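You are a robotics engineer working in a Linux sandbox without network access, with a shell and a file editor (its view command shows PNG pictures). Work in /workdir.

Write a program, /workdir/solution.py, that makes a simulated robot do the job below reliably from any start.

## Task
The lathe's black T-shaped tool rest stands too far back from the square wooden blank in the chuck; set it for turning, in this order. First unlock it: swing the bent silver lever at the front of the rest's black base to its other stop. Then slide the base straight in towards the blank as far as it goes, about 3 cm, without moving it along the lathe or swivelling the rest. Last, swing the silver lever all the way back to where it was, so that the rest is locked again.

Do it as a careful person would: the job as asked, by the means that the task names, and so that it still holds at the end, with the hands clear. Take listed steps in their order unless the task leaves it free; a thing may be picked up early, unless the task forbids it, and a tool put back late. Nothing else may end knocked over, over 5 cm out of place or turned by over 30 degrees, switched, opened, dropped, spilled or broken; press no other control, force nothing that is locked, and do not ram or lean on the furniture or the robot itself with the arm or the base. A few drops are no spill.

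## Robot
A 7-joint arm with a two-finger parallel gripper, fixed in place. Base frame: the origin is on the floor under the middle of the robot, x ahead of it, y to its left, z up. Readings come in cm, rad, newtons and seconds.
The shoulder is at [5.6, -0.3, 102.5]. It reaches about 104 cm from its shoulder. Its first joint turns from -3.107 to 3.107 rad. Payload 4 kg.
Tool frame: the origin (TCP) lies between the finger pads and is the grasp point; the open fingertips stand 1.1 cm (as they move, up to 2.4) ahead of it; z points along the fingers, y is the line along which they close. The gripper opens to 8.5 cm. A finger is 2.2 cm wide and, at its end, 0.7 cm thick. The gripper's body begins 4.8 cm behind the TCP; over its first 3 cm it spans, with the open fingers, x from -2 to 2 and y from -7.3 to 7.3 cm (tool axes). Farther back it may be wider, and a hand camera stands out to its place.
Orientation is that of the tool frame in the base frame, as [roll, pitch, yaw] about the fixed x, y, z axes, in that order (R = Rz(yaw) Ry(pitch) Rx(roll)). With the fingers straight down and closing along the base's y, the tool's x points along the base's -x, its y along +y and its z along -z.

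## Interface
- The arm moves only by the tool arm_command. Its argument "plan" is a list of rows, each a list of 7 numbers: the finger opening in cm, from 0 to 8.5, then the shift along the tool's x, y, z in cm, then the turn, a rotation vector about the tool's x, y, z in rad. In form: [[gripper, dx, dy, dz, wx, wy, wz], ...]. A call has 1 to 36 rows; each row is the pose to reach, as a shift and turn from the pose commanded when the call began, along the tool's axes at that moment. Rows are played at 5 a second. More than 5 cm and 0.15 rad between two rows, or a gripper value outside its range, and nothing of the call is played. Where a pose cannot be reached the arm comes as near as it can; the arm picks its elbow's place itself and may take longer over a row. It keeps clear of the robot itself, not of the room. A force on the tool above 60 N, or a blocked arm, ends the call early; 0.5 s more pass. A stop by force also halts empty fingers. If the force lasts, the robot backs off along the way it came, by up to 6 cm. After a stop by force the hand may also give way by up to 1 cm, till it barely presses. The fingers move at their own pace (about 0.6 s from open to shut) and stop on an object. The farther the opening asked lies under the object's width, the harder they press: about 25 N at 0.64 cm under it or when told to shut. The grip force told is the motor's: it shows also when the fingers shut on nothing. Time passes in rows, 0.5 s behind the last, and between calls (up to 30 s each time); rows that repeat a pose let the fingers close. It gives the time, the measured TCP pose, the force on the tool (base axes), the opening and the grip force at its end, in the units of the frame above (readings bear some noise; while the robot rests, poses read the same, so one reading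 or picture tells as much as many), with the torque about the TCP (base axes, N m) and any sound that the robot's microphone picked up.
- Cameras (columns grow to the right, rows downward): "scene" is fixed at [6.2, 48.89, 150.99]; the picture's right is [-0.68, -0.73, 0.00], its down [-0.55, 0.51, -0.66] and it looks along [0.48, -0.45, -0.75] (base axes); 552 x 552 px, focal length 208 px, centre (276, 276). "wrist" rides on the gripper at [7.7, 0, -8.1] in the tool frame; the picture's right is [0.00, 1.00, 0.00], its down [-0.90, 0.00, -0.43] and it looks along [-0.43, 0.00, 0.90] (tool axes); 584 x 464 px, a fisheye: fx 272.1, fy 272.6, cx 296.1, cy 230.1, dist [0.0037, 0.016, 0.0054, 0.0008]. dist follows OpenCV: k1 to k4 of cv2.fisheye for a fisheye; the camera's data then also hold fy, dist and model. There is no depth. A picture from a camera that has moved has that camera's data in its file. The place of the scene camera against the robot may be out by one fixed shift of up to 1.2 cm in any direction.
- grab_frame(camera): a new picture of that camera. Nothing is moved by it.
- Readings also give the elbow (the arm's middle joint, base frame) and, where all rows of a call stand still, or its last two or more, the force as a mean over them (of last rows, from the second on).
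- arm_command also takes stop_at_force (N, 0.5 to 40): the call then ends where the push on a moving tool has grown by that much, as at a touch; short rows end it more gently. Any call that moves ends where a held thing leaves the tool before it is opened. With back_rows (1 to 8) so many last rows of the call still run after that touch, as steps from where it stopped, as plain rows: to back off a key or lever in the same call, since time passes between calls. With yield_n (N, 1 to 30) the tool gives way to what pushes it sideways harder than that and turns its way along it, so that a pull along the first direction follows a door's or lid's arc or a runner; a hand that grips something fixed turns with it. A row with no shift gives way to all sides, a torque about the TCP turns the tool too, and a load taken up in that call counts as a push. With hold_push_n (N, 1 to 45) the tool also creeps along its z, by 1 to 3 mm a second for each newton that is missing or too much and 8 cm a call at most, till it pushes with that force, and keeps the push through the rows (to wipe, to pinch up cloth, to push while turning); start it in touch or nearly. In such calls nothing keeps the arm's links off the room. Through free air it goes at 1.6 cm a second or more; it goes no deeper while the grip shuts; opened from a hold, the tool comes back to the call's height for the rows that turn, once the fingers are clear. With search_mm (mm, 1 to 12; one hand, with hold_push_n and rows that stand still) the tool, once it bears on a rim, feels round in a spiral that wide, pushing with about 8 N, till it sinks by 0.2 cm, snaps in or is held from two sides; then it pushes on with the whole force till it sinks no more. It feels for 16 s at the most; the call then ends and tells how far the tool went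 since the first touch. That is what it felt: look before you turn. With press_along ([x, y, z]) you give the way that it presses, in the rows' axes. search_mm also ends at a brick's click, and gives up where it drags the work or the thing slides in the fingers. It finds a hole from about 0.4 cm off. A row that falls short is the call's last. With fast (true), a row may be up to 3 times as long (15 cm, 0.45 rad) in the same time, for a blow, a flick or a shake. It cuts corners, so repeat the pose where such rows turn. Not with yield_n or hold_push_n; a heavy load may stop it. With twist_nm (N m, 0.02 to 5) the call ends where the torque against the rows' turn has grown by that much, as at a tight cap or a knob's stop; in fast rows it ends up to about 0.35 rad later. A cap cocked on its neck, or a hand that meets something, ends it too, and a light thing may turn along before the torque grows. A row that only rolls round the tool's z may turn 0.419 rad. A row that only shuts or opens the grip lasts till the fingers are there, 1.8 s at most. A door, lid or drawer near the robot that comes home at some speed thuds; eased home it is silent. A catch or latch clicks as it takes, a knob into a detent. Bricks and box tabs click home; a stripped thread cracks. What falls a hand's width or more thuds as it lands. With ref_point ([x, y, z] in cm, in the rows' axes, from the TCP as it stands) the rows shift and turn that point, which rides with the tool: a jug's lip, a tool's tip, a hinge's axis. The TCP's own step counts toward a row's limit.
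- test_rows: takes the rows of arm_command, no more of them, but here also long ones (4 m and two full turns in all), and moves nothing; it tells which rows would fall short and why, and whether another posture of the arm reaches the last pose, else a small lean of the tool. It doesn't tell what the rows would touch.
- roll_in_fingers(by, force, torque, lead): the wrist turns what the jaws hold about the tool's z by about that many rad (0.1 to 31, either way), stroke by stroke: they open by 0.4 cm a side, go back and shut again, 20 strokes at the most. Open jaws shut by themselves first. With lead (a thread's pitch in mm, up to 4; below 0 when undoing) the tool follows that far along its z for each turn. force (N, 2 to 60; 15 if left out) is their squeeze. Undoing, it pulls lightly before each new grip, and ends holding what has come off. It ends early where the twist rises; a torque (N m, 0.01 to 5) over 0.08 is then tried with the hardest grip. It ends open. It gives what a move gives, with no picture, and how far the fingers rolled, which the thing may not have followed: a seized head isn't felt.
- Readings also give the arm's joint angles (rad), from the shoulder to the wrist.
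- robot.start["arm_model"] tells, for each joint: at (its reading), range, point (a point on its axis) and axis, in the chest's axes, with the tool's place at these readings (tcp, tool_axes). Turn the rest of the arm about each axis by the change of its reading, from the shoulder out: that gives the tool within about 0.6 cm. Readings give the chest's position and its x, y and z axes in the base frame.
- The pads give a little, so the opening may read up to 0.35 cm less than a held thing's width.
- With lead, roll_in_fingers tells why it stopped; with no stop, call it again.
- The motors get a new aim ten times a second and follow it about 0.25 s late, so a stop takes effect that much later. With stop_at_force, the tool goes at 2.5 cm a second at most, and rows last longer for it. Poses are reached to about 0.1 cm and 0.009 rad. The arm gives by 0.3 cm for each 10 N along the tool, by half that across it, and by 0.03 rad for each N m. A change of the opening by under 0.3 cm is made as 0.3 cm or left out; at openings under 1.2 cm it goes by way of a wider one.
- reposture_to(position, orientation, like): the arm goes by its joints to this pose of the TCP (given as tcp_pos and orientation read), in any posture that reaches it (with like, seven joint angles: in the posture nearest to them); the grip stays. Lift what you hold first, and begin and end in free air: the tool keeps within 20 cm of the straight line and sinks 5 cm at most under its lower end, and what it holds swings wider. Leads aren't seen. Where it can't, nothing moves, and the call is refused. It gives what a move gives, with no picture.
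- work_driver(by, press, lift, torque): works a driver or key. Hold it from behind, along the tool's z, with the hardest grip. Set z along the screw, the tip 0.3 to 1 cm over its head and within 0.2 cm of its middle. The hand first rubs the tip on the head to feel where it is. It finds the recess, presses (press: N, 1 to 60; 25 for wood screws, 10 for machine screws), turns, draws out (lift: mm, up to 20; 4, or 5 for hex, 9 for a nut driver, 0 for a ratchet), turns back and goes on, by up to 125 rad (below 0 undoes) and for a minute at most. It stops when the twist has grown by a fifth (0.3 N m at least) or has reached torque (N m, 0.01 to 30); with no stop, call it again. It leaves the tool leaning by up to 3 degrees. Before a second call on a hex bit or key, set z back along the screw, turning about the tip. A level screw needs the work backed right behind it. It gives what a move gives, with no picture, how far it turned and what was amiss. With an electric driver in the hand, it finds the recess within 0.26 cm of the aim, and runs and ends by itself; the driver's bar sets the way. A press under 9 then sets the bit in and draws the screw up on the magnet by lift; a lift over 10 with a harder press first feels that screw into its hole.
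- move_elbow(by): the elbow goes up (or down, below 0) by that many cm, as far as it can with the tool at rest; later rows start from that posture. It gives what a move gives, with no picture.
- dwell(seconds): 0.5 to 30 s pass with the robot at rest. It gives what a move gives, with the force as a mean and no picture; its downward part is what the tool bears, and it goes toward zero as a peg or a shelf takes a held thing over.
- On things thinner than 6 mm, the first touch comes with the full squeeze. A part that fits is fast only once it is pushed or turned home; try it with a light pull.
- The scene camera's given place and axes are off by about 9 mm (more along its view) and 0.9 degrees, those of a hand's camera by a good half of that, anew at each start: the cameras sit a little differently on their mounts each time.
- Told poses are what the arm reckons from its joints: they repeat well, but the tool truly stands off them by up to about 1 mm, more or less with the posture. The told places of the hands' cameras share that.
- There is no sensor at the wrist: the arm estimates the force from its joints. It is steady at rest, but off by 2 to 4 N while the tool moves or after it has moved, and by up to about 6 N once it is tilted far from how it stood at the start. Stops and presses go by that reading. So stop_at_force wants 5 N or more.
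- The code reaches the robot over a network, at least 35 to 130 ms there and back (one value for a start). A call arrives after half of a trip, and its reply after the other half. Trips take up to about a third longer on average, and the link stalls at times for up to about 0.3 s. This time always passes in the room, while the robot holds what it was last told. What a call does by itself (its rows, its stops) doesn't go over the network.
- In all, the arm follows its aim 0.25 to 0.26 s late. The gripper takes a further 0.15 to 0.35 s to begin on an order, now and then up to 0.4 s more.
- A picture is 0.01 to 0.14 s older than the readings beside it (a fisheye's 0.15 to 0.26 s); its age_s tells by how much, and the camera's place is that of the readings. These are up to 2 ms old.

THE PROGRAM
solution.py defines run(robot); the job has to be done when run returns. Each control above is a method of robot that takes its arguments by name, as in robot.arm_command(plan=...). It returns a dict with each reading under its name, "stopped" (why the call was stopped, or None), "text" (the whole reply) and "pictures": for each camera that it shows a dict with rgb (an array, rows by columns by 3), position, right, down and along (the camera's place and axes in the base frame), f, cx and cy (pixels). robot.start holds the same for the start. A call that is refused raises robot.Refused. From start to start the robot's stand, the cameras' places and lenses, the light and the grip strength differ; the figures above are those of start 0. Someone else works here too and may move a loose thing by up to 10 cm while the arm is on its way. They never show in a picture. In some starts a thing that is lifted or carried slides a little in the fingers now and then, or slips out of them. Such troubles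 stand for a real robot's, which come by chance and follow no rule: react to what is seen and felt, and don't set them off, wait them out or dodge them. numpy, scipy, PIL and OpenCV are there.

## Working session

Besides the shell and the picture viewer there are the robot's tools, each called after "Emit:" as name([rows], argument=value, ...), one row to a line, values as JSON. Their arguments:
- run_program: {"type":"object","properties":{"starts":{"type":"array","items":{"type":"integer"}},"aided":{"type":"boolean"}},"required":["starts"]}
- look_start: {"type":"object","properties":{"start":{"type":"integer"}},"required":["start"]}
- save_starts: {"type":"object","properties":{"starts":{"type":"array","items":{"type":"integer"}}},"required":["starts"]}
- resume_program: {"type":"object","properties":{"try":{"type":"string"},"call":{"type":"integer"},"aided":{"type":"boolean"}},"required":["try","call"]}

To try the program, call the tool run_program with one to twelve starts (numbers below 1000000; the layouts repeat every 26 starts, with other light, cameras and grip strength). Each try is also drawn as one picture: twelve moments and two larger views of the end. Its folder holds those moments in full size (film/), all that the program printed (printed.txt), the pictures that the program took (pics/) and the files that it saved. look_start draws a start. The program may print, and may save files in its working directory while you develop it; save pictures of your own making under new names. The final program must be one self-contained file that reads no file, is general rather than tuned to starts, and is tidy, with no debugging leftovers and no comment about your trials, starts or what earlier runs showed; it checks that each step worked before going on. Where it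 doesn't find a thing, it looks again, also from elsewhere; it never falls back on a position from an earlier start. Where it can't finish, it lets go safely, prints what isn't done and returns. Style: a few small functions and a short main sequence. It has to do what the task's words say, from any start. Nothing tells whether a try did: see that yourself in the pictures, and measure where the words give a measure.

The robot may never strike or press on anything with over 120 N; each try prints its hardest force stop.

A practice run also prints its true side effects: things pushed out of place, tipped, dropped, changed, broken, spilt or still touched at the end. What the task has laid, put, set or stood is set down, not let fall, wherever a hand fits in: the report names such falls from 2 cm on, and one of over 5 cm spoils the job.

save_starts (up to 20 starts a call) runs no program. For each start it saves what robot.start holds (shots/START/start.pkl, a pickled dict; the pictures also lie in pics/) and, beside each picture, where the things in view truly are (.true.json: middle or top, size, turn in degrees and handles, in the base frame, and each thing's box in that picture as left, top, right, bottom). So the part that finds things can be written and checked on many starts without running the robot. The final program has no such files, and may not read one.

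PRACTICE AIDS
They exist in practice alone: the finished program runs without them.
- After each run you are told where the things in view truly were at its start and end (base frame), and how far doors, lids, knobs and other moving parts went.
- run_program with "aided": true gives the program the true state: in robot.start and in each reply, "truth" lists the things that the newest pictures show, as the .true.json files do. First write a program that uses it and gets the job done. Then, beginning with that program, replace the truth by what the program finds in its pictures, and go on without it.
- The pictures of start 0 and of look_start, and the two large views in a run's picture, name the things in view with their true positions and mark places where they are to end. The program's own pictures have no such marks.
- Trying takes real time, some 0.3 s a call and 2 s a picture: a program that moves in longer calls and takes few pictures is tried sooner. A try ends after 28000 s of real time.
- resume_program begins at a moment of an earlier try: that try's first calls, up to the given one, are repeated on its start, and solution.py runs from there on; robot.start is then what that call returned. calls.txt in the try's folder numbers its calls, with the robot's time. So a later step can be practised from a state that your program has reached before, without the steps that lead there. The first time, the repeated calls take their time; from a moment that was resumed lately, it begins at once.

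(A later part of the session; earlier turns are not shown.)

Emit:
run_program(starts=[107,109,112,114,116,117,118,119,120,121,122,123])

```text
start 107: the program ran to its end; ended at 123 s after 48 calls; force stops 0; side effects: none; picture: runs/016_start107/film.png
truly, at the start (base frame, cm): tool rest base lever middle [57.4, -11.1, 100.0], turned to -0.0 degrees (shut 0.0, open 60.0); tool rest base middle [64.8, -9.1, 102.9], slid to 3.0 (shut 0.0, open 3.0); tool rest middle [62.1, -9.6, 110.4], turned to -0.0 degrees (shut -60.0, open 60.0); tool rest post lever middle [60.7, -12.4, 106.0], turned to 0.0 degrees (shut 0.0, open 70.0); tool rest post middle [61.6, -8.9, 104.7], slid to -0.0 (shut 0.0, open 2.2); walnut blank middle [70.0, -5.6, 113.0], turned -90.0 degrees; clump of shavings on the lathe bed by the tailstoc middle [66.9, -14.1, 101.4], turned -90.0 degrees; tailstock middle [70.5, -23.4, 106.8], slid to 0.0 (shut 0.0, open 20.0); clump of shavings on the lathe bed under the blank middle [67.1, -1.9, 101.3], turned -90.0 degrees; tailstock screw handwheel middle [69.9, -34.0, 112.9], turned to -0.0 degrees (shut 0.0, open 360.0); chuck scroll ring middle [70.0, 5.9, 113.0], turned to 0.0 degrees (shut 0.0, open 150.0); clump of shavings on the lathe bed by the headstoc middle [66.8, 5.0, 101.8], turned -90.0 degrees; clump of shavings before the tool rest middle [59.5, -6.2, 86.8], turned -90.0 degrees; lathe switch middle [58.7, -40.9, 96.5], turned to -16.0 degrees (shut -16.0, open 16.0); clump of shavings before the tailstock middle [60.8, -27.2, 86.9], turned -90.0 degrees; belt tension lever middle [62.2, 8.7, 92.2], turned to -0.0 degrees (shut 0.0, open 80.0)
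truly, at the end (base frame, cm): tool rest base lever middle [60.6, -11.1, 100.0], turned to -0.0 degrees (shut 0.0, open 60.0); tool rest base middle [68.1, -9.1, 102.9], slid to -0.25 (shut 0.0, open 3.0); tool rest post lever middle [64.0, -12.4, 106.0], turned to 0.2 degrees (shut 0.0, open 70.0); tool rest middle [65.3, -9.6, 110.4], turned to 0.0 degrees (shut -60.0, open 60.0); tool rest post middle [64.8, -8.9, 104.7], slid to -0.01 (shut 0.0, open 2.2); clump of shavings on the lathe bed by the tailstoc middle [66.9, -14.1, 101.4], turned -90.0 degrees; live centre middle [70.0, -15.8, 113.0], turned to -0.0 degrees (shut 0.0, open 360.0); walnut blank middle [70.0, -5.6, 113.0], turned -90.0 degrees; clump of shavings on the lathe bed under the blank middle [67.1, -1.9, 101.3], turned -90.0 degrees; tailstock quill middle [70.0, -20.7, 113.0], slid to -0.0 (shut 0.0, open 4.0); second chuck jaw middle [67.3, 3.3, 113.5], slid to 0.0 (shut 0.0, open 0.3); tailstock middle [70.5, -23.4, 106.8], slid to 0.0 (shut 0.0, open 20.0); clump of shavings before the tool rest middle [59.5, -6.2, 86.8], turned -90.0 degrees; third chuck jaw middle [69.5, 3.3, 110.3], slid to 0.0 (shut 0.0, open 0.3); clump of shavings on the lathe bed by the headstoc middle [66.8, 5.0, 101.8], turned -90.0 degrees; first chuck jaw middle [70.5, 3.3, 115.7], slid to 0.0 (shut 0.0, open 0.3)
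truly, parts that move: tool rest base lever turns from 0 (shut) to 60 (open) degrees: -0 at the start, -0 to 60 on the way, -0 at the end; tool rest base slides from 0 (shut) to 30 (open) mm: 30 at the start, -2.5 to 30 on the way, -2.5 at the end; tool rest turns from -60 (shut) to 60 (open) degrees: -0 at the start, -0 to -0 on the way, 0 at the end; tool rest post lever turns from 0 (shut) to 70 (open) degrees: 0 at the start, 0 to 0.2 on the way, 0.2 at the end; tool rest post slides from 0 (shut) to 22 (open) mm: -0 at the start, -0.1 to -0 on the way, -0.1 at the end; tailstock slides from 0 (shut) to 200 (open) mm: 0 at the start, 0 to 0 on the way, 0 at the end; tailstock screw handwheel turns from 0 (shut) to 360 (open) degrees: -0 at the start, -0 to -0 on the way, -0 at the end; chuck scroll ring turns from 0 (shut) to 150 (open) degrees: 0 at the start, 0 to 0 on the way, 0 at the end
The rest is locked again, 3.2 cm nearer to the blank.

start 109: the program ran to its end; ended at 123 s after 48 calls; force stops 0; side effects: none; picture: runs/016_start109/film.png
truly, at the start (base frame, cm): tool rest base lever middle [39.8, -48.4, 100.0], turned to -0.0 degrees (shut 0.0, open 60.0); tool rest base middle [46.5, -52.2, 102.9], slid to 3.0 (shut 0.0, open 3.0); tool rest post lever middle [41.3, -51.7, 106.0], turned to 0.0 degrees (shut 0.0, open 70.0); tool rest middle [44.2, -50.7, 110.4], turned to -0.0 degrees (shut -60.0, open 60.0); lathe switch middle [19.7, -70.4, 96.5], turned to -16.0 degrees (shut -16.0, open 16.0); speed dial middle [16.0, -73.4, 96.7], turned to 0.0 degrees (shut 0.0, open 270.0); tailstock screw handwheel middle [32.5, -73.5, 112.9], turned to -0.0 degrees (shut 0.0, open 360.0)
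truly, at the end (base frame, cm): tool rest base lever middle [42.0, -50.6, 100.0], turned to -0.0 degrees (shut 0.0, open 60.0); tool rest base middle [48.7, -54.4, 102.9], slid to -0.14 (shut 0.0, open 3.0); tool rest post lever middle [43.5, -53.9, 106.0], turned to 0.2 degrees (shut 0.0, open 70.0); tool rest middle [46.5, -52.9, 110.4], turned to 0.0 degrees (shut -60.0, open 60.0); tool rest post middle [46.6, -52.0, 104.7], slid to -0.01 (shut 0.0, open 2.2); clump of shavings on the lathe bed by the tailstoc middle [44.4, -57.3, 101.4], turned -135.0 degrees; live centre middle [45.4, -60.7, 113.0], turned to -0.0 degrees (shut 0.0, open 360.0); walnut blank middle [52.6, -53.4, 113.0], turned -135.0 degrees; clump of shavings on the lathe bed under the blank middle [53.2, -48.7, 101.3], turned -135.0 degrees; tailstock quill middle [42.0, -64.1, 113.0], slid to -0.0 (shut 0.0, open 4.0); second chuck jaw middle [57.0, -45.2, 113.5], slid to 0.0 (shut 0.0, open 0.3); tailstock middle [40.4, -66.3, 106.8], slid to 0.0 (shut 0.0, open 20.0); clump of shavings before the tool rest middle [44.7, -46.5, 86.8], turned -135.0 degrees; third chuck jaw middle [58.5, -46.8, 110.3], slid to 0.0 (shut 0.0, open 0.3); clump of shavings on the lathe bed by the headstoc middle [57.8, -43.7, 101.8], turned -135.0 degrees; first chuck jaw middle [59.3, -47.5, 115.7], slid to 0.0 (shut 0.0, open 0.3)
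truly, parts that move: tool rest base lever turns from 0 (shut) to 60 (open) degrees: -0 at the start, -0 to 60 on the way, -0 at the end; tool rest base slides from 0 (shut) to 30 (open) mm: 30 at the start, -1.6 to 30 on the way, -1.4 at the end; tool rest post lever turns from 0 (shut) to 70 (open) degrees: 0 at the start, 0 to 0.2 on the way, 0.2 at the end; tool rest turns from -60 (shut) to 60 (open) degrees: -0 at the start, -0 to -0 on the way, 0 at the end; lathe switch turns from -16 (shut) to 16 (open) degrees: -16 at the start, -16 to -16 on the way, -16 at the end; speed dial turns from 0 (shut) to 270 (open) degrees: 0 at the start, 0 to 0 on the way, 0 at the end; tailstock screw handwheel turns from 0 (shut) to 360 (open) degrees: -0 at the start, -0 to -0 on the way, -0 at the end; tool rest post slides from 0 (shut) to 22 (open) mm: -0 at the start, -0.1 to -0 on the way, -0.1 at the end
The rest is locked again, 3.1 cm nearer to the blank.

start 112: the program ran to its end; ended at 124 s after 48 calls; force stops 0; side effects: none; picture: runs/016_start112/film.png
truly, at the start (base frame, cm): tool rest base lever middle [39.8, -48.4, 100.0], turned to -0.0 degrees (shut 0.0, open 60.0); tool rest base middle [46.5, -52.2, 102.9], slid to 3.0 (shut 0.0, open 3.0); tool rest middle [44.2, -50.7, 110.4], turned to -0.0 degrees (shut -60.0, open 60.0); walnut blank middle [52.6, -53.4, 113.0], turned -135.0 degrees; second chuck jaw middle [57.0, -45.2, 113.5], slid to 0.0 (shut 0.0, open 0.3); tailstock middle [40.4, -66.3, 106.8], slid to 0.0 (shut 0.0, open 20.0); clump of shavings on the lathe bed under the blank middle [53.2, -48.7, 101.3], turned -135.0 degrees; tailstock screw handwheel middle [32.5, -73.5, 112.9], turned to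 -0.0 degrees (shut 0.0, open 360.0); lathe switch middle [19.7, -70.4, 96.5], turned to -16.0 degrees (shut -16.0, open 16.0); third chuck jaw middle [58.5, -46.8, 110.3], slid to 0.0 (shut 0.0, open 0.3); clump of shavings before the tool rest middle [44.7, -46.5, 86.8], turned -135.0 degrees; clump of shavings on the lathe bed by the headstoc middle [57.8, -43.7, 101.8], turned -135.0 degrees
truly, at the end (base frame, cm): tool rest base lever middle [42.0, -50.6, 100.0], turned to -0.0 degrees (shut 0.0, open 60.0); tool rest base middle [48.7, -54.4, 102.9], slid to -0.11 (shut 0.0, open 3.0); tool rest post lever middle [43.5, -53.9, 106.0], turned to 0.2 degrees (shut 0.0, open 70.0); tool rest middle [46.4, -52.9, 110.4], turned to 0.0 degrees (shut -60.0, open 60.0); tool rest post middle [46.5, -52.0, 104.7], slid to -0.01 (shut 0.0, open 2.2); clump of shavings on the lathe bed by the tailstoc middle [44.4, -57.3, 101.4], turned -135.0 degrees; live centre middle [45.4, -60.7, 113.0], turned to -0.0 degrees (shut 0.0, open 360.0); walnut blank middle [52.6, -53.4, 113.0], turned -135.0 degrees; clump of shavings on the lathe bed under the blank middle [53.2, -48.7, 101.3], turned -135.0 degrees; tailstock quill middle [42.0, -64.1, 113.0], slid to -0.0 (shut 0.0, open 4.0); second chuck jaw middle [57.0, -45.2, 113.5], slid to 0.0 (shut 0.0, open 0.3); tailstock middle [40.4, -66.3, 106.8], slid to 0.0 (shut 0.0, open 20.0); clump of shavings before the tool rest middle [44.7, -46.5, 86.8], turned -135.0 degrees; third chuck jaw middle [58.5, -46.8, 110.3], slid to 0.0 (shut 0.0, open 0.3); clump of shavings on the lathe bed by the headstoc middle [57.8, -43.7, 101.8], turned -135.0 degrees; first chuck jaw middle [59.3, -47.5, 115.7], slid to 0.0 (shut 0.0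, open 0.3)
truly, parts that move: tool rest base lever turns from 0 (shut) to 60 (open) degrees: -0 at the start, -0 to 60 on the way, -0 at the end; tool rest base slides from 0 (shut) to 30 (open) mm: 30 at the start, -1.6 to 30 on the way, -1.1 at the end; tool rest turns from -60 (shut) to 60 (open) degrees: -0 at the start, -0 to -0 on the way, 0 at the end; second chuck jaw slides from 0 (shut) to 3 (open) mm: 0 at the start, 0 to 0 on the way, 0 at the end; tailstock slides from 0 (shut) to 200 (open) mm: 0 at the start, 0 to 0 on the way, 0 at the end; tailstock screw handwheel turns from 0 (shut) to 360 (open) degrees: -0 at the start, -0 to -0 on the way, -0 at the end; lathe switch turns from -16 (shut) to 16 (open) degrees: -16 at the start, -16 to -16 on the way, -16 at the end; third chuck jaw slides from 0 (shut) to 3 (open) mm: 0 at the start, 0 to 0 on the way, 0 at the end
The rest is locked again, 3.1 cm nearer to the blank.

start 114: the program ran to its end; ended at 124 s after 48 calls; force stops 0; side effects: none; picture: runs/016_start114/film.png
truly, at the start (base frame, cm): tool rest base lever middle [39.8, -48.4, 100.0], turned to -0.0 degrees (shut 0.0, open 60.0); tool rest base middle [46.5, -52.2, 102.9], slid to 3.0 (shut 0.0, open 3.0); tool rest middle [44.2, -50.7, 110.4], turned to -0.0 degrees (shut -60.0, open 60.0); tool rest post lever middle [41.3, -51.7, 106.0], turned to 0.0 degrees (shut 0.0, open 70.0); tool rest post middle [44.3, -49.8, 104.7], slid to -0.0 (shut 0.0, open 2.2); second chuck jaw middle [57.0, -45.2, 113.5], slid to 0.0 (shut 0.0, open 0.3); first chuck jaw middle [59.3, -47.5, 115.7], slid to 0.0 (shut 0.0, open 0.3); chuck scroll ring middle [60.8, -45.3, 113.0], turned to 0.0 degrees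 (shut 0.0, open 150.0); walnut blank middle [52.6, -53.4, 113.0], turned -135.0 degrees; clump of shavings on the lathe bed by the headstoc middle [57.8, -43.7, 101.8], turned -135.0 degrees; clump of shavings on the lathe bed under the blank middle [53.2, -48.7, 101.3], turned -135.0 degrees; spindle handwheel middle [66.6, -39.5, 113.0], turned to 0.0 degrees (shut 0.0, open 360.0); live centre middle [45.4, -60.7, 113.0], turned to -0.0 degrees (shut 0.0, open 360.0); belt tension lever middle [57.2, -37.8, 92.2], turned to -0.0 degrees (shut 0.0, open 80.0); clump of shavings on the lathe bed by the tailstoc middle [44.4, -57.3, 101.4], turned -135.0 degrees; tailstock quill middle [42.0, -64.1, 113.0], slid to -0.0 (shut 0.0, open 4.0)
truly, at the end (base frame, cm): tool rest base lever middle [42.1, -50.6, 100.0], turned to -0.0 degrees (shut 0.0, open 60.0); tool rest base middle [48.8, -54.4, 102.9], slid to -0.15 (shut 0.0, open 3.0); tool rest post lever middle [43.5, -53.9, 106.0], turned to 0.2 degrees (shut 0.0, open 70.0); tool rest middle [46.5, -52.9, 110.4], turned to 0.0 degrees (shut -60.0, open 60.0); tool rest post middle [46.6, -52.0, 104.7], slid to -0.01 (shut 0.0, open 2.2); clump of shavings on the lathe bed by the tailstoc middle [44.4, -57.3, 101.4], turned -135.0 degrees; live centre middle [45.4, -60.7, 113.0], turned to -0.0 degrees (shut 0.0, open 360.0); walnut blank middle [52.6, -53.4, 113.0], turned -135.0 degrees; clump of shavings on the lathe bed under the blank middle [53.2, -48.7, 101.3], turned -135.0 degrees; tailstock quill middle [42.0, -64.1, 113.0], slid to -0.0 (shut 0.0, open 4.0); second chuck jaw middle [57.0, -45.2, 113.5], slid to 0.0 (shut 0.0, open 0.3); tailstock middle [40.4, -66.3, 106.8], slid to 0.0 (shut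 0.0, open 20.0); clump of shavings before the tool rest middle [44.7, -46.5, 86.8], turned -135.0 degrees; third chuck jaw middle [58.5, -46.8, 110.3], slid to 0.0 (shut 0.0, open 0.3); clump of shavings on the lathe bed by the headstoc middle [57.8, -43.7, 101.8], turned -135.0 degrees; first chuck jaw middle [59.3, -47.5, 115.7], slid to 0.0 (shut 0.0, open 0.3)
truly, parts that move: tool rest base lever turns from 0 (shut) to 60 (open) degrees: -0 at the start, -0 to 60 on the way, -0 at the end; tool rest base slides from 0 (shut) to 30 (open) mm: 30 at the start, -1.5 to 30 on the way, -1.5 at the end; tool rest turns from -60 (shut) to 60 (open) degrees: -0 at the start, -0 to -0 on the way, 0 at the end; tool rest post lever turns from 0 (shut) to 70 (open) degrees: 0 at the start, 0 to 0.2 on the way, 0.2 at the end; tool rest post slides from 0 (shut) to 22 (open) mm: -0 at the start, -0.1 to -0 on the way, -0.1 at the end; second chuck jaw slides from 0 (shut) to 3 (open) mm: 0 at the start, 0 to 0 on the way, 0 at the end; first chuck jaw slides from 0 (shut) to 3 (open) mm: 0 at the start, 0 to 0 on the way, 0 at the end; chuck scroll ring turns from 0 (shut) to 150 (open) degrees: 0 at the start, 0 to 0 on the way, 0 at the end
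The rest is locked again, 3.1 cm nearer to the blank.

start 116: the program ran to its end; ended at 124 s after 48 calls; force stops 0; side effects: none; picture: runs/016_start116/film.png
truly, at the start (base frame, cm): tool rest base lever middle [39.8, -48.4, 100.0], turned to -0.0 degrees (shut 0.0, open 60.0); tool rest base middle [46.5, -52.2, 102.9], slid to 3.0 (shut 0.0, open 3.0); second chuck jaw middle [57.0, -45.2, 113.5], slid to 0.0 (shut 0.0, open 0.3); tool rest middle [44.2, -50.7, 110.4], turned to -0.0 degrees (shut -60.0, open 60.0); tool rest post middle [44.3, -49.8, 104.7], slid to -0.0 (shut 0.0, open 2.2); tool rest post lever middle [41.3, -51.7, 106.0], turned to 0.0 degrees (shut 0.0, open 70.0); spindle handwheel middle [66.6, -39.5, 113.0], turned to 0.0 degrees (shut 0.0, open 360.0); chuck scroll ring middle [60.8, -45.3, 113.0], turned to 0.0 degrees (shut 0.0, open 150.0); third chuck jaw middle [58.5, -46.8, 110.3], slid to 0.0 (shut 0.0, open 0.3); first chuck jaw middle [59.3, -47.5, 115.7], slid to 0.0 (shut 0.0, open 0.3); clump of shavings on the lathe bed by the headstoc middle [57.8, -43.7, 101.8], turned -135.0 degrees; belt tension lever middle [57.2, -37.8, 92.2], turned to -0.0 degrees (shut 0.0, open 80.0); clump of shavings on the lathe bed under the blank middle [53.2, -48.7, 101.3], turned -135.0 degrees; walnut blank middle [52.6, -53.4, 113.0], turned -135.0 degrees
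truly, at the end (base frame, cm): tool rest base lever middle [42.0, -50.6, 100.0], turned to -0.0 degrees (shut 0.0, open 60.0); tool rest base middle [48.7, -54.4, 102.9], slid to -0.11 (shut 0.0, open 3.0); tool rest post lever middle [43.5, -53.8, 106.0], turned to 0.2 degrees (shut 0.0, open 70.0); tool rest middle [46.5, -52.8, 110.4], turned to 0.0 degrees (shut -60.0, open 60.0); tool rest post middle [46.6, -52.0, 104.7], slid to -0.01 (shut 0.0, open 2.2); clump of shavings on the lathe bed by the tailstoc middle [44.4, -57.3, 101.4], turned -135.0 degrees; live centre middle [45.4, -60.7, 113.0], turned to -0.0 degrees (shut 0.0, open 360.0); walnut blank middle [52.6, -53.4, 113.0], turned -135.0 degrees; clump of shavings on the lathe bed under the blank middle [53.2, -48.7, 101.3], turned -135.0 degrees; tailstock quill middle [42.0, -64.1, 113.0], slid to -0.0 (shut 0.0, open 4.0); second chuck jaw middle [57.0, -45.2, 113.5], slid to 0.0 (shut 0.0, open 0.3); tailstock middle [40.4, -66.3, 106.8], slid to 0.0 (shut 0.0, open 20.0); clump of shavings before the tool rest middle [44.7, -46.5, 86.8], turned -135.0 degrees; third chuck jaw middle [58.5, -46.8, 110.3], slid to 0.0 (shut 0.0, open 0.3); clump of shavings on the lathe bed by the headstoc middle [57.8, -43.7, 101.8], turned -135.0 degrees; first chuck jaw middle [59.3, -47.5, 115.7], slid to 0.0 (shut 0.0, open 0.3)
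truly, parts that move: tool rest base lever turns from 0 (shut) to 60 (open) degrees: -0 at the start, -0 to 60 on the way, -0 at the end; tool rest base slides from 0 (shut) to 30 (open) mm: 30 at the start, -1.4 to 30 on the way, -1.1 at the end; second chuck jaw slides from 0 (shut) to 3 (open) mm: 0 at the start, 0 to 0 on the way, 0 at the end; tool rest turns from -60 (shut) to 60 (open) degrees: -0 at the start, -0 to -0 on the way, 0 at the end; tool rest post slides from 0 (shut) to 22 (open) mm: -0 at the start, -0.1 to -0 on the way, -0.1 at the end; tool rest post lever turns from 0 (shut) to 70 (open) degrees: 0 at the start, 0 to 0.2 on the way, 0.2 at the end; spindle handwheel turns from 0 (shut) to 360 (open) degrees: 0 at the start, 0 to 0 on the way, 0 at the end; chuck scroll ring turns from 0 (shut) to 150 (open) degrees: 0 at the start, 0 to 0 on the way, 0 at the end
The rest is locked again, 3.1 cm nearer to the blank.

start 117: the program ran to its end; ended at 141 s after 52 calls; force stops 0; side effects: none; picture: runs/016_start117/film.png
truly, at the start (base frame, cm): tool rest base lever middle [32.7, -55.5, 100.0], turned to -0.0 degrees (shut 0.0, open 60.0); tool rest base middle [39.4, -59.3, 102.9], slid to 3.0 (shut 0.0, open 3.0); spindle handwheel middle [59.5, -46.6, 113.0], turned to 0.0 degrees (shut 0.0, open 360.0); second chuck jaw middle [49.9, -52.3, 113.5], slid to 0.0 (shut 0.0, open 0.3); belt tension lever middle [50.2, -44.9, 92.2], turned to -0.0 degrees (shut 0.0, open 80.0)
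truly, at the end (base frame, cm): tool rest base lever middle [34.9, -57.7, 100.0], turned to -0.0 degrees (shut 0.0, open 60.0); tool rest base middle [41.6, -61.5, 102.9], slid to -0.08 (shut 0.0, open 3.0); tool rest post lever middle [36.4, -60.9, 106.0], turned to 0.2 degrees (shut 0.0, open 70.0); tool rest middle [39.3, -59.9, 110.4], turned to 0.0 degrees (shut -60.0, open 60.0); tool rest post middle [39.5, -59.1, 104.7], slid to -0.01 (shut 0.0, open 2.2); clump of shavings on the lathe bed by the tailstoc middle [37.3, -64.3, 101.4], turned -135.0 degrees; live centre middle [38.3, -67.8, 113.0], turned to -0.0 degrees (shut 0.0, open 360.0); walnut blank middle [45.6, -60.5, 113.0], turned -135.0 degrees; clump of shavings on the lathe bed under the blank middle [46.1, -55.8, 101.3], turned -135.0 degrees; tailstock quill middle [34.9, -71.2, 113.0], slid to -0.0 (shut 0.0, open 4.0); second chuck jaw middle [49.9, -52.3, 113.5], slid to 0.0 (shut 0.0, open 0.3); tailstock middle [33.3, -73.4, 106.8], slid to 0.0 (shut 0.0, open 20.0); clump of shavings before the tool rest middle [37.7, -53.5, 86.8], turned -135.0 degrees; third chuck jaw middle [51.5, -53.8, 110.3], slid to 0.0 (shut 0.0, open 0.3); clump of shavings on the lathe bed by the headstoc middle [50.8, -50.7, 101.8], turned -135.0 degrees; first chuck jaw middle [52.2, -54.6, 115.7], slid to 0.0 (shut 0.0, open 0.3)
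truly, parts that move: tool rest base lever turns from 0 (shut) to 60 (open) degrees: -0 at the start, -0 to 60 on the way, -0 at the end; tool rest base slides from 0 (shut) to 30 (open) mm: 30 at the start, -0.9 to 30 on the way, -0.8 at the end; spindle handwheel turns from 0 (shut) to 360 (open) degrees: 0 at the start, 0 to 0 on the way, 0 at the end; second chuck jaw slides from 0 (shut) to 3 (open) mm: 0 at the start, 0 to 0 on the way, 0 at the end; belt tension lever turns from 0 (shut) to 80 (open) degrees: -0 at the start, -0 to -0 on the way, -0 at the end; tool rest turns from -60 (shut) to 60 (open) degrees: -0 at the start, -0 to -0 on the way, 0 at the end; chuck scroll ring turns from 0 (shut) to 150 (open) degrees: 0 at the start, 0 to 0 on the way, 0 at the end; tool rest post slides from 0 (shut) to 22 (open) mm: -0 at the start, -0.1 to -0 on the way, -0.1 at the end
The rest is locked again, 3.0 cm nearer to the blank.

start 118: the program ran to its end; ended at 127 s after 48 calls; force stops 0; side effects: none; picture: runs/016_start118/film.png
truly, at the start (base frame, cm): tool rest base lever middle [39.8, -48.4, 100.0], turned to -0.0 degrees (shut 0.0, open 60.0); tool rest base middle [46.5, -52.2, 102.9], slid to 3.0 (shut 0.0, open 3.0); tool rest post lever middle [41.3, -51.7, 106.0], turned to 0.0 degrees (shut 0.0, open 70.0); tool rest middle [44.2, -50.7, 110.4], turned to -0.0 degrees (shut -60.0, open 60.0); tool rest post middle [44.3, -49.8, 104.7], slid to -0.0 (shut 0.0, open 2.2); tailstock quill middle [42.0, -64.1, 113.0], slid to -0.0 (shut 0.0, open 4.0); live centre middle [45.4, -60.7, 113.0], turned to -0.0 degrees (shut 0.0, open 360.0); lathe switch middle [19.7, -70.4, 96.5], turned to -16.0 degrees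 (shut -16.0, open 16.0); tailstock middle [40.4, -66.3, 106.8], slid to 0.0 (shut 0.0, open 20.0); walnut blank middle [52.6, -53.4, 113.0], turned -135.0 degrees; tailstock screw handwheel middle [32.5, -73.5, 112.9], turned to -0.0 degrees (shut 0.0, open 360.0); clump of shavings on the lathe bed under the blank middle [53.2, -48.7, 101.3], turned -135.0 degrees; speed dial middle [16.0, -73.4, 96.7], turned to 0.0 degrees (shut 0.0, open 270.0); clump of shavings before the tailstock middle [30.8, -62.2, 86.9], turned -135.0 degrees; clump of shavings before the tool rest middle [44.7, -46.5, 86.8], turned -135.0 degrees
truly, at the end (base frame, cm): tool rest base lever middle [42.0, -50.6, 100.0], turned to -0.0 degrees (shut 0.0, open 60.0); tool rest base middle [48.7, -54.4, 102.9], slid to -0.08 (shut 0.0, open 3.0); tool rest post lever middle [43.5, -53.8, 106.0], turned to 0.2 degrees (shut 0.0, open 70.0); tool rest middle [46.4, -52.8, 110.4], turned to 0.0 degrees (shut -60.0, open 60.0); tool rest post middle [46.5, -52.0, 104.7], slid to -0.01 (shut 0.0, open 2.2); clump of shavings on the lathe bed by the tailstoc middle [44.4, -57.3, 101.4], turned -135.0 degrees; live centre middle [45.4, -60.7, 113.0], turned to -0.0 degrees (shut 0.0, open 360.0); walnut blank middle [52.6, -53.4, 113.0], turned -135.0 degrees; clump of shavings on the lathe bed under the blank middle [53.2, -48.7, 101.3], turned -135.0 degrees; tailstock quill middle [42.0, -64.1, 113.0], slid to -0.0 (shut 0.0, open 4.0); second chuck jaw middle [57.0, -45.2, 113.5], slid to 0.0 (shut 0.0, open 0.3); tailstock middle [40.4, -66.3, 106.8], slid to 0.0 (shut 0.0, open 20.0); clump of shavings before the tool rest middle [44.7, -46.5, 86.8], turned -135.0 degrees; third chuck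 jaw middle [58.5, -46.8, 110.3], slid to 0.0 (shut 0.0, open 0.3); clump of shavings on the lathe bed by the headstoc middle [57.8, -43.7, 101.8], turned -135.0 degrees; first chuck jaw middle [59.3, -47.5, 115.7], slid to 0.0 (shut 0.0, open 0.3)
truly, parts that move: tool rest base lever turns from 0 (shut) to 60 (open) degrees: -0 at the start, -0 to 60 on the way, -0 at the end; tool rest base slides from 0 (shut) to 30 (open) mm: 30 at the start, -1.1 to 30 on the way, -0.8 at the end; tool rest post lever turns from 0 (shut) to 70 (open) degrees: 0 at the start, 0 to 0.2 on the way, 0.2 at the end; tool rest turns from -60 (shut) to 60 (open) degrees: -0 at the start, -0 to -0 on the way, 0 at the end; tool rest post slides from 0 (shut) to 22 (open) mm: -0 at the start, -0.1 to -0 on the way, -0.1 at the end; tailstock quill slides from 0 (shut) to 40 (open) mm: -0 at the start, -0 to -0 on the way, -0 at the end; live centre turns from 0 (shut) to 360 (open) degrees: -0 at the start, -0 to -0 on the way, -0 at the end; lathe switch turns from -16 (shut) to 16 (open) degrees: -16 at the start, -16 to -16 on the way, -16 at the end
The rest is locked again, 3.1 cm nearer to the blank.

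start 119: the program ran to its end; ended at 131 s after 48 calls; force stops 0; side effects: none; picture: runs/016_start119/film.png
truly, at the start (base frame, cm): tool rest base lever middle [62.4, -11.1, 100.0], turned to -0.0 degrees (shut 0.0, open 60.0); tool rest base middle [69.8, -9.1, 102.9], slid to 3.0 (shut 0.0, open 3.0); tool rest middle [67.1, -9.6, 110.4], turned to -0.0 degrees (shut -60.0, open 60.0); tool rest post lever middle [65.7, -12.4, 106.0], turned to 0.0 degrees (shut 0.0, open 70.0); tool rest post middle [66.6, -8.9, 104.7], slid to -0.0 (shut 0.0, open 2.2); chuck scroll ring middle [75.0, 5.9, 113.0], turned to 0.0 degrees (shut 0.0, open 150.0); walnut blank middle [75.0, -5.6, 113.0], turned -90.0 degrees; clump of shavings on the lathe bed by the headstoc middle [71.8, 5.0, 101.8], turned -90.0 degrees; clump of shavings on the lathe bed under the blank middle [72.1, -1.9, 101.3], turned -90.0 degrees; spindle handwheel middle [75.0, 14.1, 113.0], turned to 0.0 degrees (shut 0.0, open 360.0); live centre middle [75.0, -15.8, 113.0], turned to -0.0 degrees (shut 0.0, open 360.0); belt tension lever middle [67.2, 8.7, 92.2], turned to -0.0 degrees (shut 0.0, open 80.0); clump of shavings on the lathe bed by the tailstoc middle [71.9, -14.1, 101.4], turned -90.0 degrees; clump of shavings before the tool rest middle [64.5, -6.2, 86.8], turned -90.0 degrees
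truly, at the end (base frame, cm): tool rest base lever middle [65.5, -11.1, 100.0], turned to -0.0 degrees (shut 0.0, open 60.0); tool rest base middle [72.9, -9.1, 102.9], slid to -0.08 (shut 0.0, open 3.0); tool rest post lever middle [68.8, -12.4, 106.0], turned to 0.2 degrees (shut 0.0, open 70.0); tool rest middle [70.2, -9.5, 110.4], turned to 0.0 degrees (shut -60.0, open 60.0); tool rest post middle [69.7, -8.9, 104.7], slid to -0.01 (shut 0.0, open 2.2); clump of shavings on the lathe bed by the tailstoc middle [71.9, -14.1, 101.4], turned -90.0 degrees; live centre middle [75.0, -15.8, 113.0], turned to -0.0 degrees (shut 0.0, open 360.0); walnut blank middle [75.0, -5.6, 113.0], turned -90.0 degrees; clump of shavings on the lathe bed under the blank middle [72.1, -1.9, 101.3], turned -90.0 degrees; tailstock quill middle [75.0, -20.7, 113.0], slid to -0.0 (shut 0.0, open 4.0); second chuck jaw middle [72.3, 3.3, 113.5], slid to 0.0 (shut 0.0, open 0.3); tailstock middle [75.5, -23.4, 106.8], slid to 0.0 (shut 0.0, open 20.0); clump of shavings before the tool rest middle [64.5, -6.2, 86.8], turned -90.0 degrees; third chuck jaw middle [74.5, 3.3, 110.3], slid to 0.0 (shut 0.0, open 0.3); clump of shavings on the lathe bed by the headstoc middle [71.8, 5.0, 101.8], turned -90.0 degrees; first chuck jaw middle [75.5, 3.3, 115.7], slid to 0.0 (shut 0.0, open 0.3)
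truly, parts that move: tool rest base lever turns from 0 (shut) to 60 (open) degrees: -0 at the start, -0 to 60 on the way, -0 at the end; tool rest base slides from 0 (shut) to 30 (open) mm: 30 at the start, -1.2 to 30 on the way, -0.8 at the end; tool rest turns from -60 (shut) to 60 (open) degrees: -0 at the start, -0 to -0 on the way, 0 at the end; tool rest post lever turns from 0 (shut) to 70 (open) degrees: 0 at the start, 0 to 0.2 on the way, 0.2 at the end; tool rest post slides from 0 (shut) to 22 (open) mm: -0 at the start, -0.1 to -0 on the way, -0.1 at the end; chuck scroll ring turns from 0 (shut) to 150 (open) degrees: 0 at the start, 0 to 0 on the way, 0 at the end; spindle handwheel turns from 0 (shut) to 360 (open) degrees: 0 at the start, 0 to 0 on the way, 0 at the end; live centre turns from 0 (shut) to 360 (open) degrees: -0 at the start, -0 to -0 on the way, -0 at the end
The rest is locked again, 3.1 cm nearer to the blank.

start 120: the program ran to its end; ended at 132 s after 50 calls; force stops 0; side effects: none; picture: runs/016_start120/film.png
truly, at the start (base frame, cm): tool rest base lever middle [39.8, -48.4, 100.0], turned to -0.0 degrees (shut 0.0, open 60.0); tool rest base middle [46.5, -52.2, 102.9], slid to 3.0 (shut 0.0, open 3.0); tool rest post lever middle [41.3, -51.7, 106.0], turned to 0.0 degrees (shut 0.0, open 70.0); tool rest middle [44.2, -50.7, 110.4], turned to -0.0 degrees (shut -60.0, open 60.0); lathe switch middle [19.7, -70.4, 96.5], turned to -16.0 degrees (shut -16.0, open 16.0); speed dial middle [16.0, -73.4, 96.7], turned to 0.0 degrees (shut 0.0, open 270.0)
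truly, at the end (base frame, cm): tool rest base lever middle [42.0, -50.6, 100.0], turned to -0.0 degrees (shut 0.0, open 60.0); tool rest base middle [48.7, -54.4, 102.9], slid to -0.1 (shut 0.0, open 3.0); tool rest post lever middle [43.5, -53.8, 106.0], turned to 0.2 degrees (shut 0.0, open 70.0); tool rest middle [46.5, -52.8, 110.4], turned to 0.0 degrees (shut -60.0, open 60.0); tool rest post middle [46.6, -52.0, 104.7], slid to -0.01 (shut 0.0, open 2.2); clump of shavings on the lathe bed by the tailstoc middle [44.4, -57.3, 101.4], turned -135.0 degrees; live centre middle [45.4, -60.7, 113.0], turned to -0.0 degrees (shut 0.0, open 360.0); walnut blank middle [52.6, -53.4, 113.0], turned -135.0 degrees; clump of shavings on the lathe bed under the blank middle [53.2, -48.7, 101.3], turned -135.0 degrees; tailstock quill middle [42.0, -64.1, 113.0], slid to -0.0 (shut 0.0, open 4.0); second chuck jaw middle [57.0, -45.2, 113.5], slid to 0.0 (shut 0.0, open 0.3); tailstock middle [40.4, -66.3, 106.8], slid to 0.0 (shut 0.0, open 20.0); clump of shavings before the tool rest middle [44.7, -46.5, 86.8], turned -135.0 degrees; third chuck jaw middle [58.5, -46.8, 110.3], slid to 0.0 (shut 0.0, open 0.3); clump of shavings on the lathe bed by the headstoc middle [57.8, -43.7, 101.8], turned -135.0 degrees; first chuck jaw middle [59.3, -47.5, 115.7], slid to 0.0 (shut 0.0, open 0.3)
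truly, parts that move: tool rest base lever turns from 0 (shut) to 60 (open) degrees: -0 at the start, -0 to 60 on the way, -0 at the end; tool rest base slides from 0 (shut) to 30 (open) mm: 30 at the start, -1.1 to 30 on the way, -1 at the end; tool rest post lever turns from 0 (shut) to 70 (open) degrees: 0 at the start, 0 to 0.2 on the way, 0.2 at the end; tool rest turns from -60 (shut) to 60 (open) degrees: -0 at the start, -0 to -0 on the way, 0 at the end; lathe switch turns from -16 (shut) to 16 (open) degrees: -16 at the start, -16 to -16 on the way, -16 at the end; speed dial turns from 0 (shut) to 270 (open) degrees: 0 at the start, 0 to 0 on the way, 0 at the end; tool rest post slides from 0 (shut) to 22 (open) mm: -0 at the start, -0.1 to -0 on the way, -0.1 at the end; second chuck jaw slides from 0 (shut) to 3 (open) mm: 0 at the start, 0 to 0 on the way, 0 at the end
The rest is locked again, 3.1 cm nearer to the blank.

start 121: the program ran to its end; ended at 124 s after 48 calls; force stops 0; side effects: none; picture: runs/016_start121/film.png
truly, at the start (base frame, cm): tool rest base lever middle [18.6, -55.5, 100.0], turned to -0.0 degrees (shut 0.0, open 60.0); tool rest base middle [25.3, -59.3, 102.9], slid to 3.0 (shut 0.0, open 3.0); spindle handwheel middle [45.4, -46.6, 113.0], turned to 0.0 degrees (shut 0.0, open 360.0); second chuck jaw middle [35.8, -52.3, 113.5], slid to 0.0 (shut 0.0, open 0.3); chuck scroll ring middle [39.6, -52.4, 113.0], turned to 0.0 degrees (shut 0.0, open 150.0); first chuck jaw middle [38.1, -54.6, 115.7], slid to 0.0 (shut 0.0, open 0.3); spindle lock knob middle [47.0, -52.0, 116.1], turned to 0.0 degrees (shut 0.0, open 90.0); third chuck jaw middle [37.3, -53.8, 110.3], slid to 0.0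 (shut 0.0, open 0.3); clump of shavings on the lathe bed by the headstoc middle [36.6, -50.7, 101.8], turned -135.0 degrees; belt tension lever middle [36.0, -44.9, 92.2], turned to -0.0 degrees (shut 0.0, open 80.0); tool rest middle [23.0, -57.7, 110.4], turned to -0.0 degrees (shut -60.0, open 60.0); clump of shavings on the lathe bed under the blank middle [32.0, -55.8, 101.3], turned -135.0 degrees; walnut blank middle [31.4, -60.5, 113.0], turned -135.0 degrees; tool rest post middle [23.1, -56.9, 104.7], slid to -0.0 (shut 0.0, open 2.2); clump of shavings on the rear way of the lathe bed middle [39.1, -57.5, 101.1], turned -135.0 degrees; tool rest post lever middle [20.1, -58.7, 106.0], turned to 0.0 degrees (shut 0.0, open 70.0)
truly, at the end (base frame, cm): tool rest base lever middle [20.8, -57.7, 100.0], turned to -0.0 degrees (shut 0.0, open 60.0); tool rest base middle [27.5, -61.5, 102.9], slid to -0.14 (shut 0.0, open 3.0); tool rest post lever middle [22.3, -61.0, 106.0], turned to 0.2 degrees (shut 0.0, open 70.0); tool rest middle [25.2, -60.0, 110.4], turned to 0.0 degrees (shut -60.0, open 60.0); tool rest post middle [25.3, -59.1, 104.7], slid to -0.01 (shut 0.0, open 2.2); clump of shavings on the lathe bed by the tailstoc middle [23.2, -64.3, 101.4], turned -135.0 degrees; live centre middle [24.2, -67.8, 113.0], turned to -0.0 degrees (shut 0.0, open 360.0); walnut blank middle [31.4, -60.5, 113.0], turned -135.0 degrees; clump of shavings on the lathe bed under the blank middle [32.0, -55.8, 101.3], turned -135.0 degrees; tailstock quill middle [20.7, -71.2, 113.0], slid to -0.0 (shut 0.0, open 4.0); second chuck jaw middle [35.8, -52.3, 113.5], slid to 0.0 (shut 0.0, open 0.3); tailstock middle [19.2, -73.4, 106.8], slid to 0.0 (shut 0.0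, open 20.0); clump of shavings before the tool rest middle [23.5, -53.5, 86.8], turned -135.0 degrees; third chuck jaw middle [37.3, -53.8, 110.3], slid to 0.0 (shut 0.0, open 0.3); clump of shavings on the lathe bed by the headstoc middle [36.6, -50.7, 101.8], turned -135.0 degrees; first chuck jaw middle [38.1, -54.6, 115.7], slid to 0.0 (shut 0.0, open 0.3)
truly, parts that move: tool rest base lever turns from 0 (shut) to 60 (open) degrees: -0 at the start, -0 to 60 on the way, -0 at the end; tool rest base slides from 0 (shut) to 30 (open) mm: 30 at the start, -1.6 to 30 on the way, -1.4 at the end; spindle handwheel turns from 0 (shut) to 360 (open) degrees: 0 at the start, 0 to 0 on the way, 0 at the end; second chuck jaw slides from 0 (shut) to 3 (open) mm: 0 at the start, 0 to 0 on the way, 0 at the end; chuck scroll ring turns from 0 (shut) to 150 (open) degrees: 0 at the start, 0 to 0 on the way, 0 at the end; first chuck jaw slides from 0 (shut) to 3 (open) mm: 0 at the start, 0 to 0 on the way, 0 at the end; spindle lock knob turns from 0 (shut) to 90 (open) degrees: 0 at the start, 0 to 0 on the way, 0 at the end; third chuck jaw slides from 0 (shut) to 3 (open) mm: 0 at the start, 0 to 0 on the way, 0 at the end
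The rest is locked again, 3.1 cm nearer to the blank.

start 122: the program ran to its end; ended at 125 s after 48 calls; force stops 0; side effects: none; picture: runs/016_start122/film.png
truly, at the start (base frame, cm): tool rest base lever middle [39.8, -48.4, 100.0], turned to -0.0 degrees (shut 0.0, open 60.0); tool rest base middle [46.5, -52.2, 102.9], slid to 3.0 (shut 0.0, open 3.0); tool rest post lever middle [41.3, -51.7, 106.0], turned to 0.0 degrees (shut 0.0, open 70.0); tool rest middle [44.2, -50.7, 110.4], turned to -0.0 degrees (shut -60.0, open 60.0); lathe switch middle [19.7, -70.4, 96.5], turned to -16.0 degrees (shut -16.0, open 16.0); live centre middle [45.4, -60.7, 113.0], turned to -0.0 degrees (shut 0.0, open 360.0); tailstock middle [40.4, -66.3, 106.8], slid to 0.0 (shut 0.0, open 20.0); speed dial middle [16.0, -73.4, 96.7], turned to 0.0 degrees (shut 0.0, open 270.0); tailstock screw handwheel middle [32.5, -73.5, 112.9], turned to -0.0 degrees (shut 0.0, open 360.0); walnut blank middle [52.6, -53.4, 113.0], turned -135.0 degrees; clump of shavings before the tailstock middle [30.8, -62.2, 86.9], turned -135.0 degrees
truly, at the end (base frame, cm): tool rest base lever middle [42.1, -50.6, 100.0], turned to -0.0 degrees (shut 0.0, open 60.0); tool rest base middle [48.8, -54.4, 102.9], slid to -0.17 (shut 0.0, open 3.0); tool rest post lever middle [43.6, -53.9, 106.0], turned to 0.2 degrees (shut 0.0, open 70.0); tool rest middle [46.5, -52.9, 110.4], turned to 0.0 degrees (shut -60.0, open 60.0); tool rest post middle [46.6, -52.0, 104.7], slid to -0.01 (shut 0.0, open 2.2); clump of shavings on the lathe bed by the tailstoc middle [44.4, -57.3, 101.4], turned -135.0 degrees; live centre middle [45.4, -60.7, 113.0], turned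 to -0.0 degrees (shut 0.0, open 360.0); walnut blank middle [52.6, -53.4, 113.0], turned -135.0 degrees; clump of shavings on the lathe bed under the blank middle [53.2, -48.7, 101.3], turned -135.0 degrees; tailstock quill middle [42.0, -64.1, 113.0], slid to -0.0 (shut 0.0, open 4.0); second chuck jaw middle [57.0, -45.2, 113.5], slid to 0.0 (shut 0.0, open 0.3); tailstock middle [40.4, -66.3, 106.8], slid to 0.0 (shut 0.0, open 20.0); clump of shavings before the tool rest middle [44.7, -46.5, 86.8], turned -135.0 degrees; third chuck jaw middle [58.5, -46.8, 110.3], slid to 0.0 (shut 0.0, open 0.3); clump of shavings on the lathe bed by the headstoc middle [57.8, -43.7, 101.8], turned -135.0 degrees; first chuck jaw middle [59.3, -47.5, 115.7], slid to 0.0 (shut 0.0, open 0.3)
truly, parts that move: tool rest base lever turns from 0 (shut) to 60 (open) degrees: -0 at the start, -0 to 60 on the way, -0 at the end; tool rest base slides from 0 (shut) to 30 (open) mm: 30 at the start, -1.9 to 30 on the way, -1.7 at the end; tool rest post lever turns from 0 (shut) to 70 (open) degrees: 0 at the start, 0 to 0.2 on the way, 0.2 at the end; tool rest turns from -60 (shut) to 60 (open) degrees: -0 at the start, -0 to -0 on the way, 0 at the end; lathe switch turns from -16 (shut) to 16 (open) degrees: -16 at the start, -16 to -16 on the way, -16 at the end; live centre turns from 0 (shut) to 360 (open) degrees: -0 at the start, -0 to -0 on the way, -0 at the end; tailstock slides from 0 (shut) to 200 (open) mm: 0 at the start, 0 to 0 on the way, 0 at the end; speed dial turns from 0 (shut) to 270 (open) degrees: 0 at the start, 0 to 0 on the way, 0 at the end
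The rest is locked again, 3.2 cm nearer to the blank.

start 123: the program ran to its end; ended at 121 s after 48 calls; force stops 0; side effects: none; picture: runs/016_start123/film.png
truly, at the start (base frame, cm): tool rest base lever middle [62.4, -11.1, 100.0], turned to -0.0 degrees (shut 0.0, open 60.0); tool rest base middle [69.8, -9.1, 102.9], slid to 3.0 (shut 0.0, open 3.0); tool rest middle [67.1, -9.6, 110.4], turned to -0.0 degrees (shut -60.0, open 60.0); tool rest post lever middle [65.7, -12.4, 106.0], turned to 0.0 degrees (shut 0.0, open 70.0); second chuck jaw middle [72.3, 3.3, 113.5], slid to 0.0 (shut 0.0, open 0.3); walnut blank middle [75.0, -5.6, 113.0], turned -90.0 degrees; clump of shavings on the lathe bed by the tailstoc middle [71.9, -14.1, 101.4], turned -90.0 degrees; live centre middle [75.0, -15.8, 113.0], turned to -0.0 degrees (shut 0.0, open 360.0); clump of shavings on the lathe bed under the blank middle [72.1, -1.9, 101.3], turned -90.0 degrees; clump of shavings on the lathe bed by the headstoc middle [71.8, 5.0, 101.8], turned -90.0 degrees; first chuck jaw middle [75.5, 3.3, 115.7], slid to 0.0 (shut 0.0, open 0.3); clump of shavings before the tool rest middle [64.5, -6.2, 86.8], turned -90.0 degrees; chuck scroll ring middle [75.0, 6.0, 113.0], turned to 0.0 degrees (shut 0.0, open 150.0); tailstock middle [75.5, -23.3, 106.8], slid to 0.0 (shut 0.0, open 20.0); belt tension lever middle [67.2, 8.7, 92.2], turned to -0.0 degrees (shut 0.0, open 80.0); quill lever middle [79.8, -20.7, 114.3], turned to -0.0 degrees (shut 0.0, open 60.0)
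truly, at the end (base frame, cm): tool rest base lever middle [65.4, -11.1, 100.0], turned to -0.0 degrees (shut 0.0, open 60.0); tool rest base middle [72.8, -9.0, 102.9], slid to -0.01 (shut 0.0, open 3.0); tool rest post lever middle [68.7, -12.3, 106.0], turned to 0.2 degrees (shut 0.0, open 70.0); tool rest middle [70.1, -9.5, 110.4], turned to 0.0 degrees (shut -60.0, open 60.0); tool rest post middle [69.6, -8.9, 104.7], slid to -0.01 (shut 0.0, open 2.2); clump of shavings on the lathe bed by the tailstoc middle [71.9, -14.1, 101.4], turned -90.0 degrees; live centre middle [75.0, -15.8, 113.0], turned to -0.0 degrees (shut 0.0, open 360.0); walnut blank middle [75.0, -5.6, 113.0], turned -90.0 degrees; clump of shavings on the lathe bed under the blank middle [72.1, -1.9, 101.3], turned -90.0 degrees; tailstock quill middle [75.0, -20.7, 113.0], slid to -0.0 (shut 0.0, open 4.0); second chuck jaw middle [72.3, 3.3, 113.5], slid to 0.0 (shut 0.0, open 0.3); tailstock middle [75.5, -23.3, 106.8], slid to 0.0 (shut 0.0, open 20.0); clump of shavings before the tool rest middle [64.5, -6.2, 86.8], turned -90.0 degrees; third chuck jaw middle [74.5, 3.3, 110.3], slid to 0.0 (shut 0.0, open 0.3); clump of shavings on the lathe bed by the headstoc middle [71.8, 5.0, 101.8], turned -90.0 degrees; first chuck jaw middle [75.5, 3.3, 115.7], slid to 0.0 (shut 0.0, open 0.3)
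truly, parts that move: tool rest base lever turns from 0 (shut) to 60 (open) degrees: -0 at the start, -0 to 60 on the way, -0 at the end; tool rest base slides from 0 (shut) to 30 (open) mm: 30 at the start, -0.3 to 30 on the way, -0.1 at the end; tool rest turns from -60 (shut) to 60 (open) degrees: -0 at the start, -0 to -0 on the way, 0 at the end; tool rest post lever turns from 0 (shut) to 70 (open) degrees: 0 at the start, 0 to 0.2 on the way, 0.2 at the end; second chuck jaw slides from 0 (shut) to 3 (open) mm: 0 at the start, 0 to 0 on the way, 0 at the end; live centre turns from 0 (shut) to 360 (open) degrees: -0 at the start, -0 to -0 on the way, -0 at the end; first chuck jaw slides from 0 (shut) to 3 (open) mm: 0 at the start, 0 to 0 on the way, 0 at the end; chuck scroll ring turns from 0 (shut) to 150 (open) degrees: 0 at the start, 0 to 0 on the way, 0 at the end
The rest is locked again, 3.0 cm nearer to the blank.
```

View /workdir/runs/016_start117/film.png

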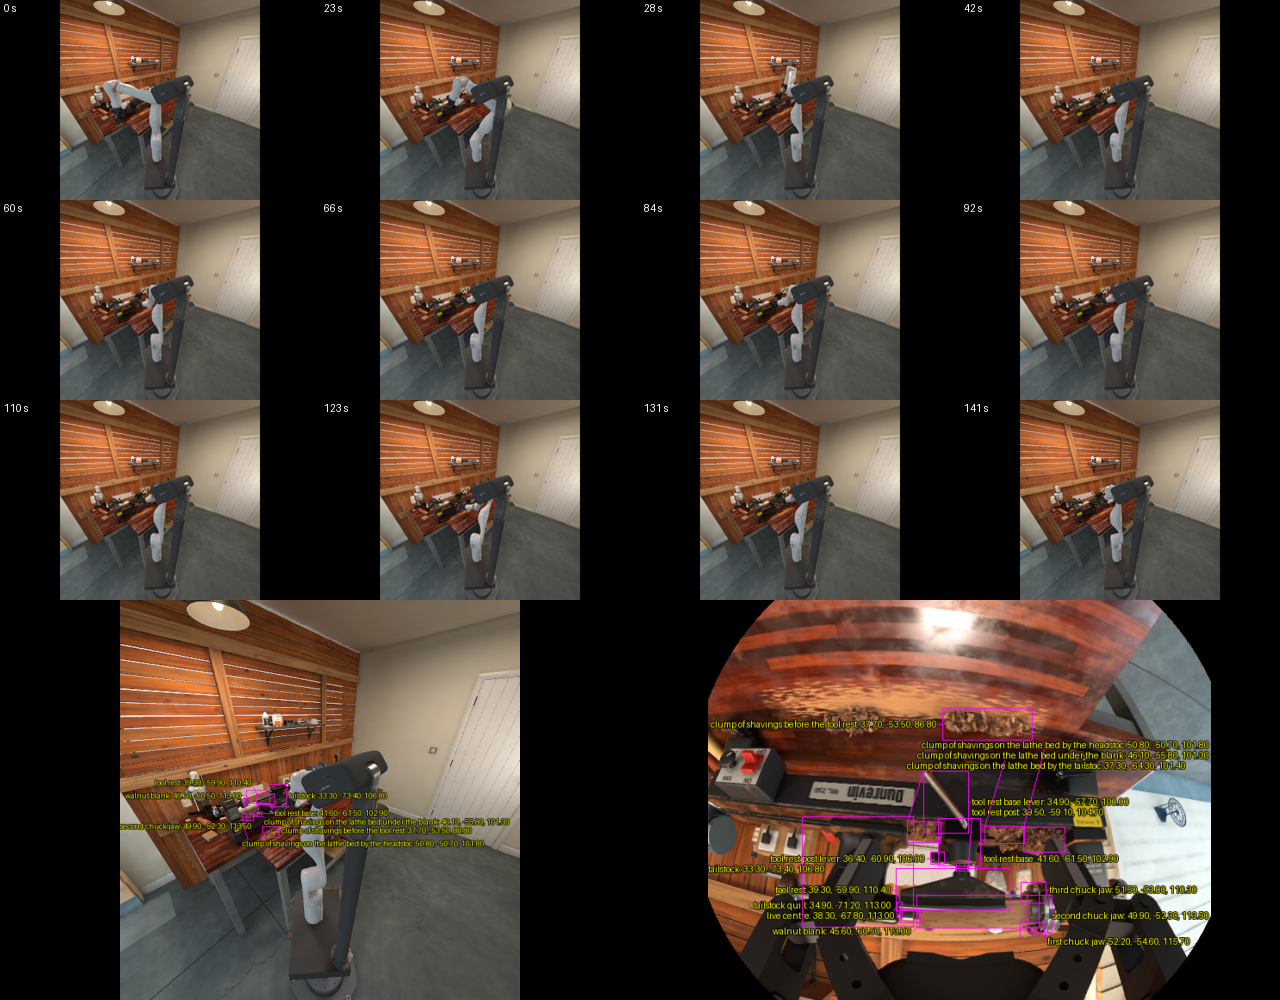

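```bash
cd /workdir && cut -c1-170 runs/016_start117/calls.txt | head -70
```

```text
1 4.0 s arm_command
2 4.1 s grab_frame
3 11.9 s arm_command
4 12.0 s grab_frame
5 22.9 s arm_command
6 23.0 s grab_frame
7 27.4 s reposture_to
8 28.3 s arm_command
9 28.4 s grab_frame
10 35.3 s arm_command
11 35.4 s grab_frame
12 39.0 s arm_command
13 39.1 s grab_frame
14 42.3 s arm_command
15 42.3 s grab_frame
16 45.9 s arm_command
17 46.0 s grab_frame
18 50.0 s arm_command
19 52.6 s arm_command
20 54.1 s arm_command
21 59.7 s arm_command
22 61.1 s arm_command
23 63.8 s arm_command
24 66.2 s arm_command
25 66.2 s grab_frame
26 69.9 s arm_command
27 69.9 s grab_frame
28 74.1 s arm_command
29 74.1 s grab_frame
30 78.0 s arm_command
31 83.6 s arm_command
32 84.5 s arm_command
33 88.1 s arm_command
34 91.7 s arm_command
35 91.7 s grab_frame
36 95.3 s arm_command
37 101.2 s arm_command
38 102.2 s arm_command
39 106.0 s arm_command
40 109.5 s arm_command
41 109.6 s grab_frame
42 112.2 s arm_command
43 114.7 s arm_command
44 116.1 s arm_command
45 121.8 s arm_command
46 123.1 s arm_command
47 125.9 s arm_command
48 131.0 s arm_command
49 131.1 s grab_frame
50 134.7 s arm_command
51 134.8 s grab_frame
52 140.7 s arm_command
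```

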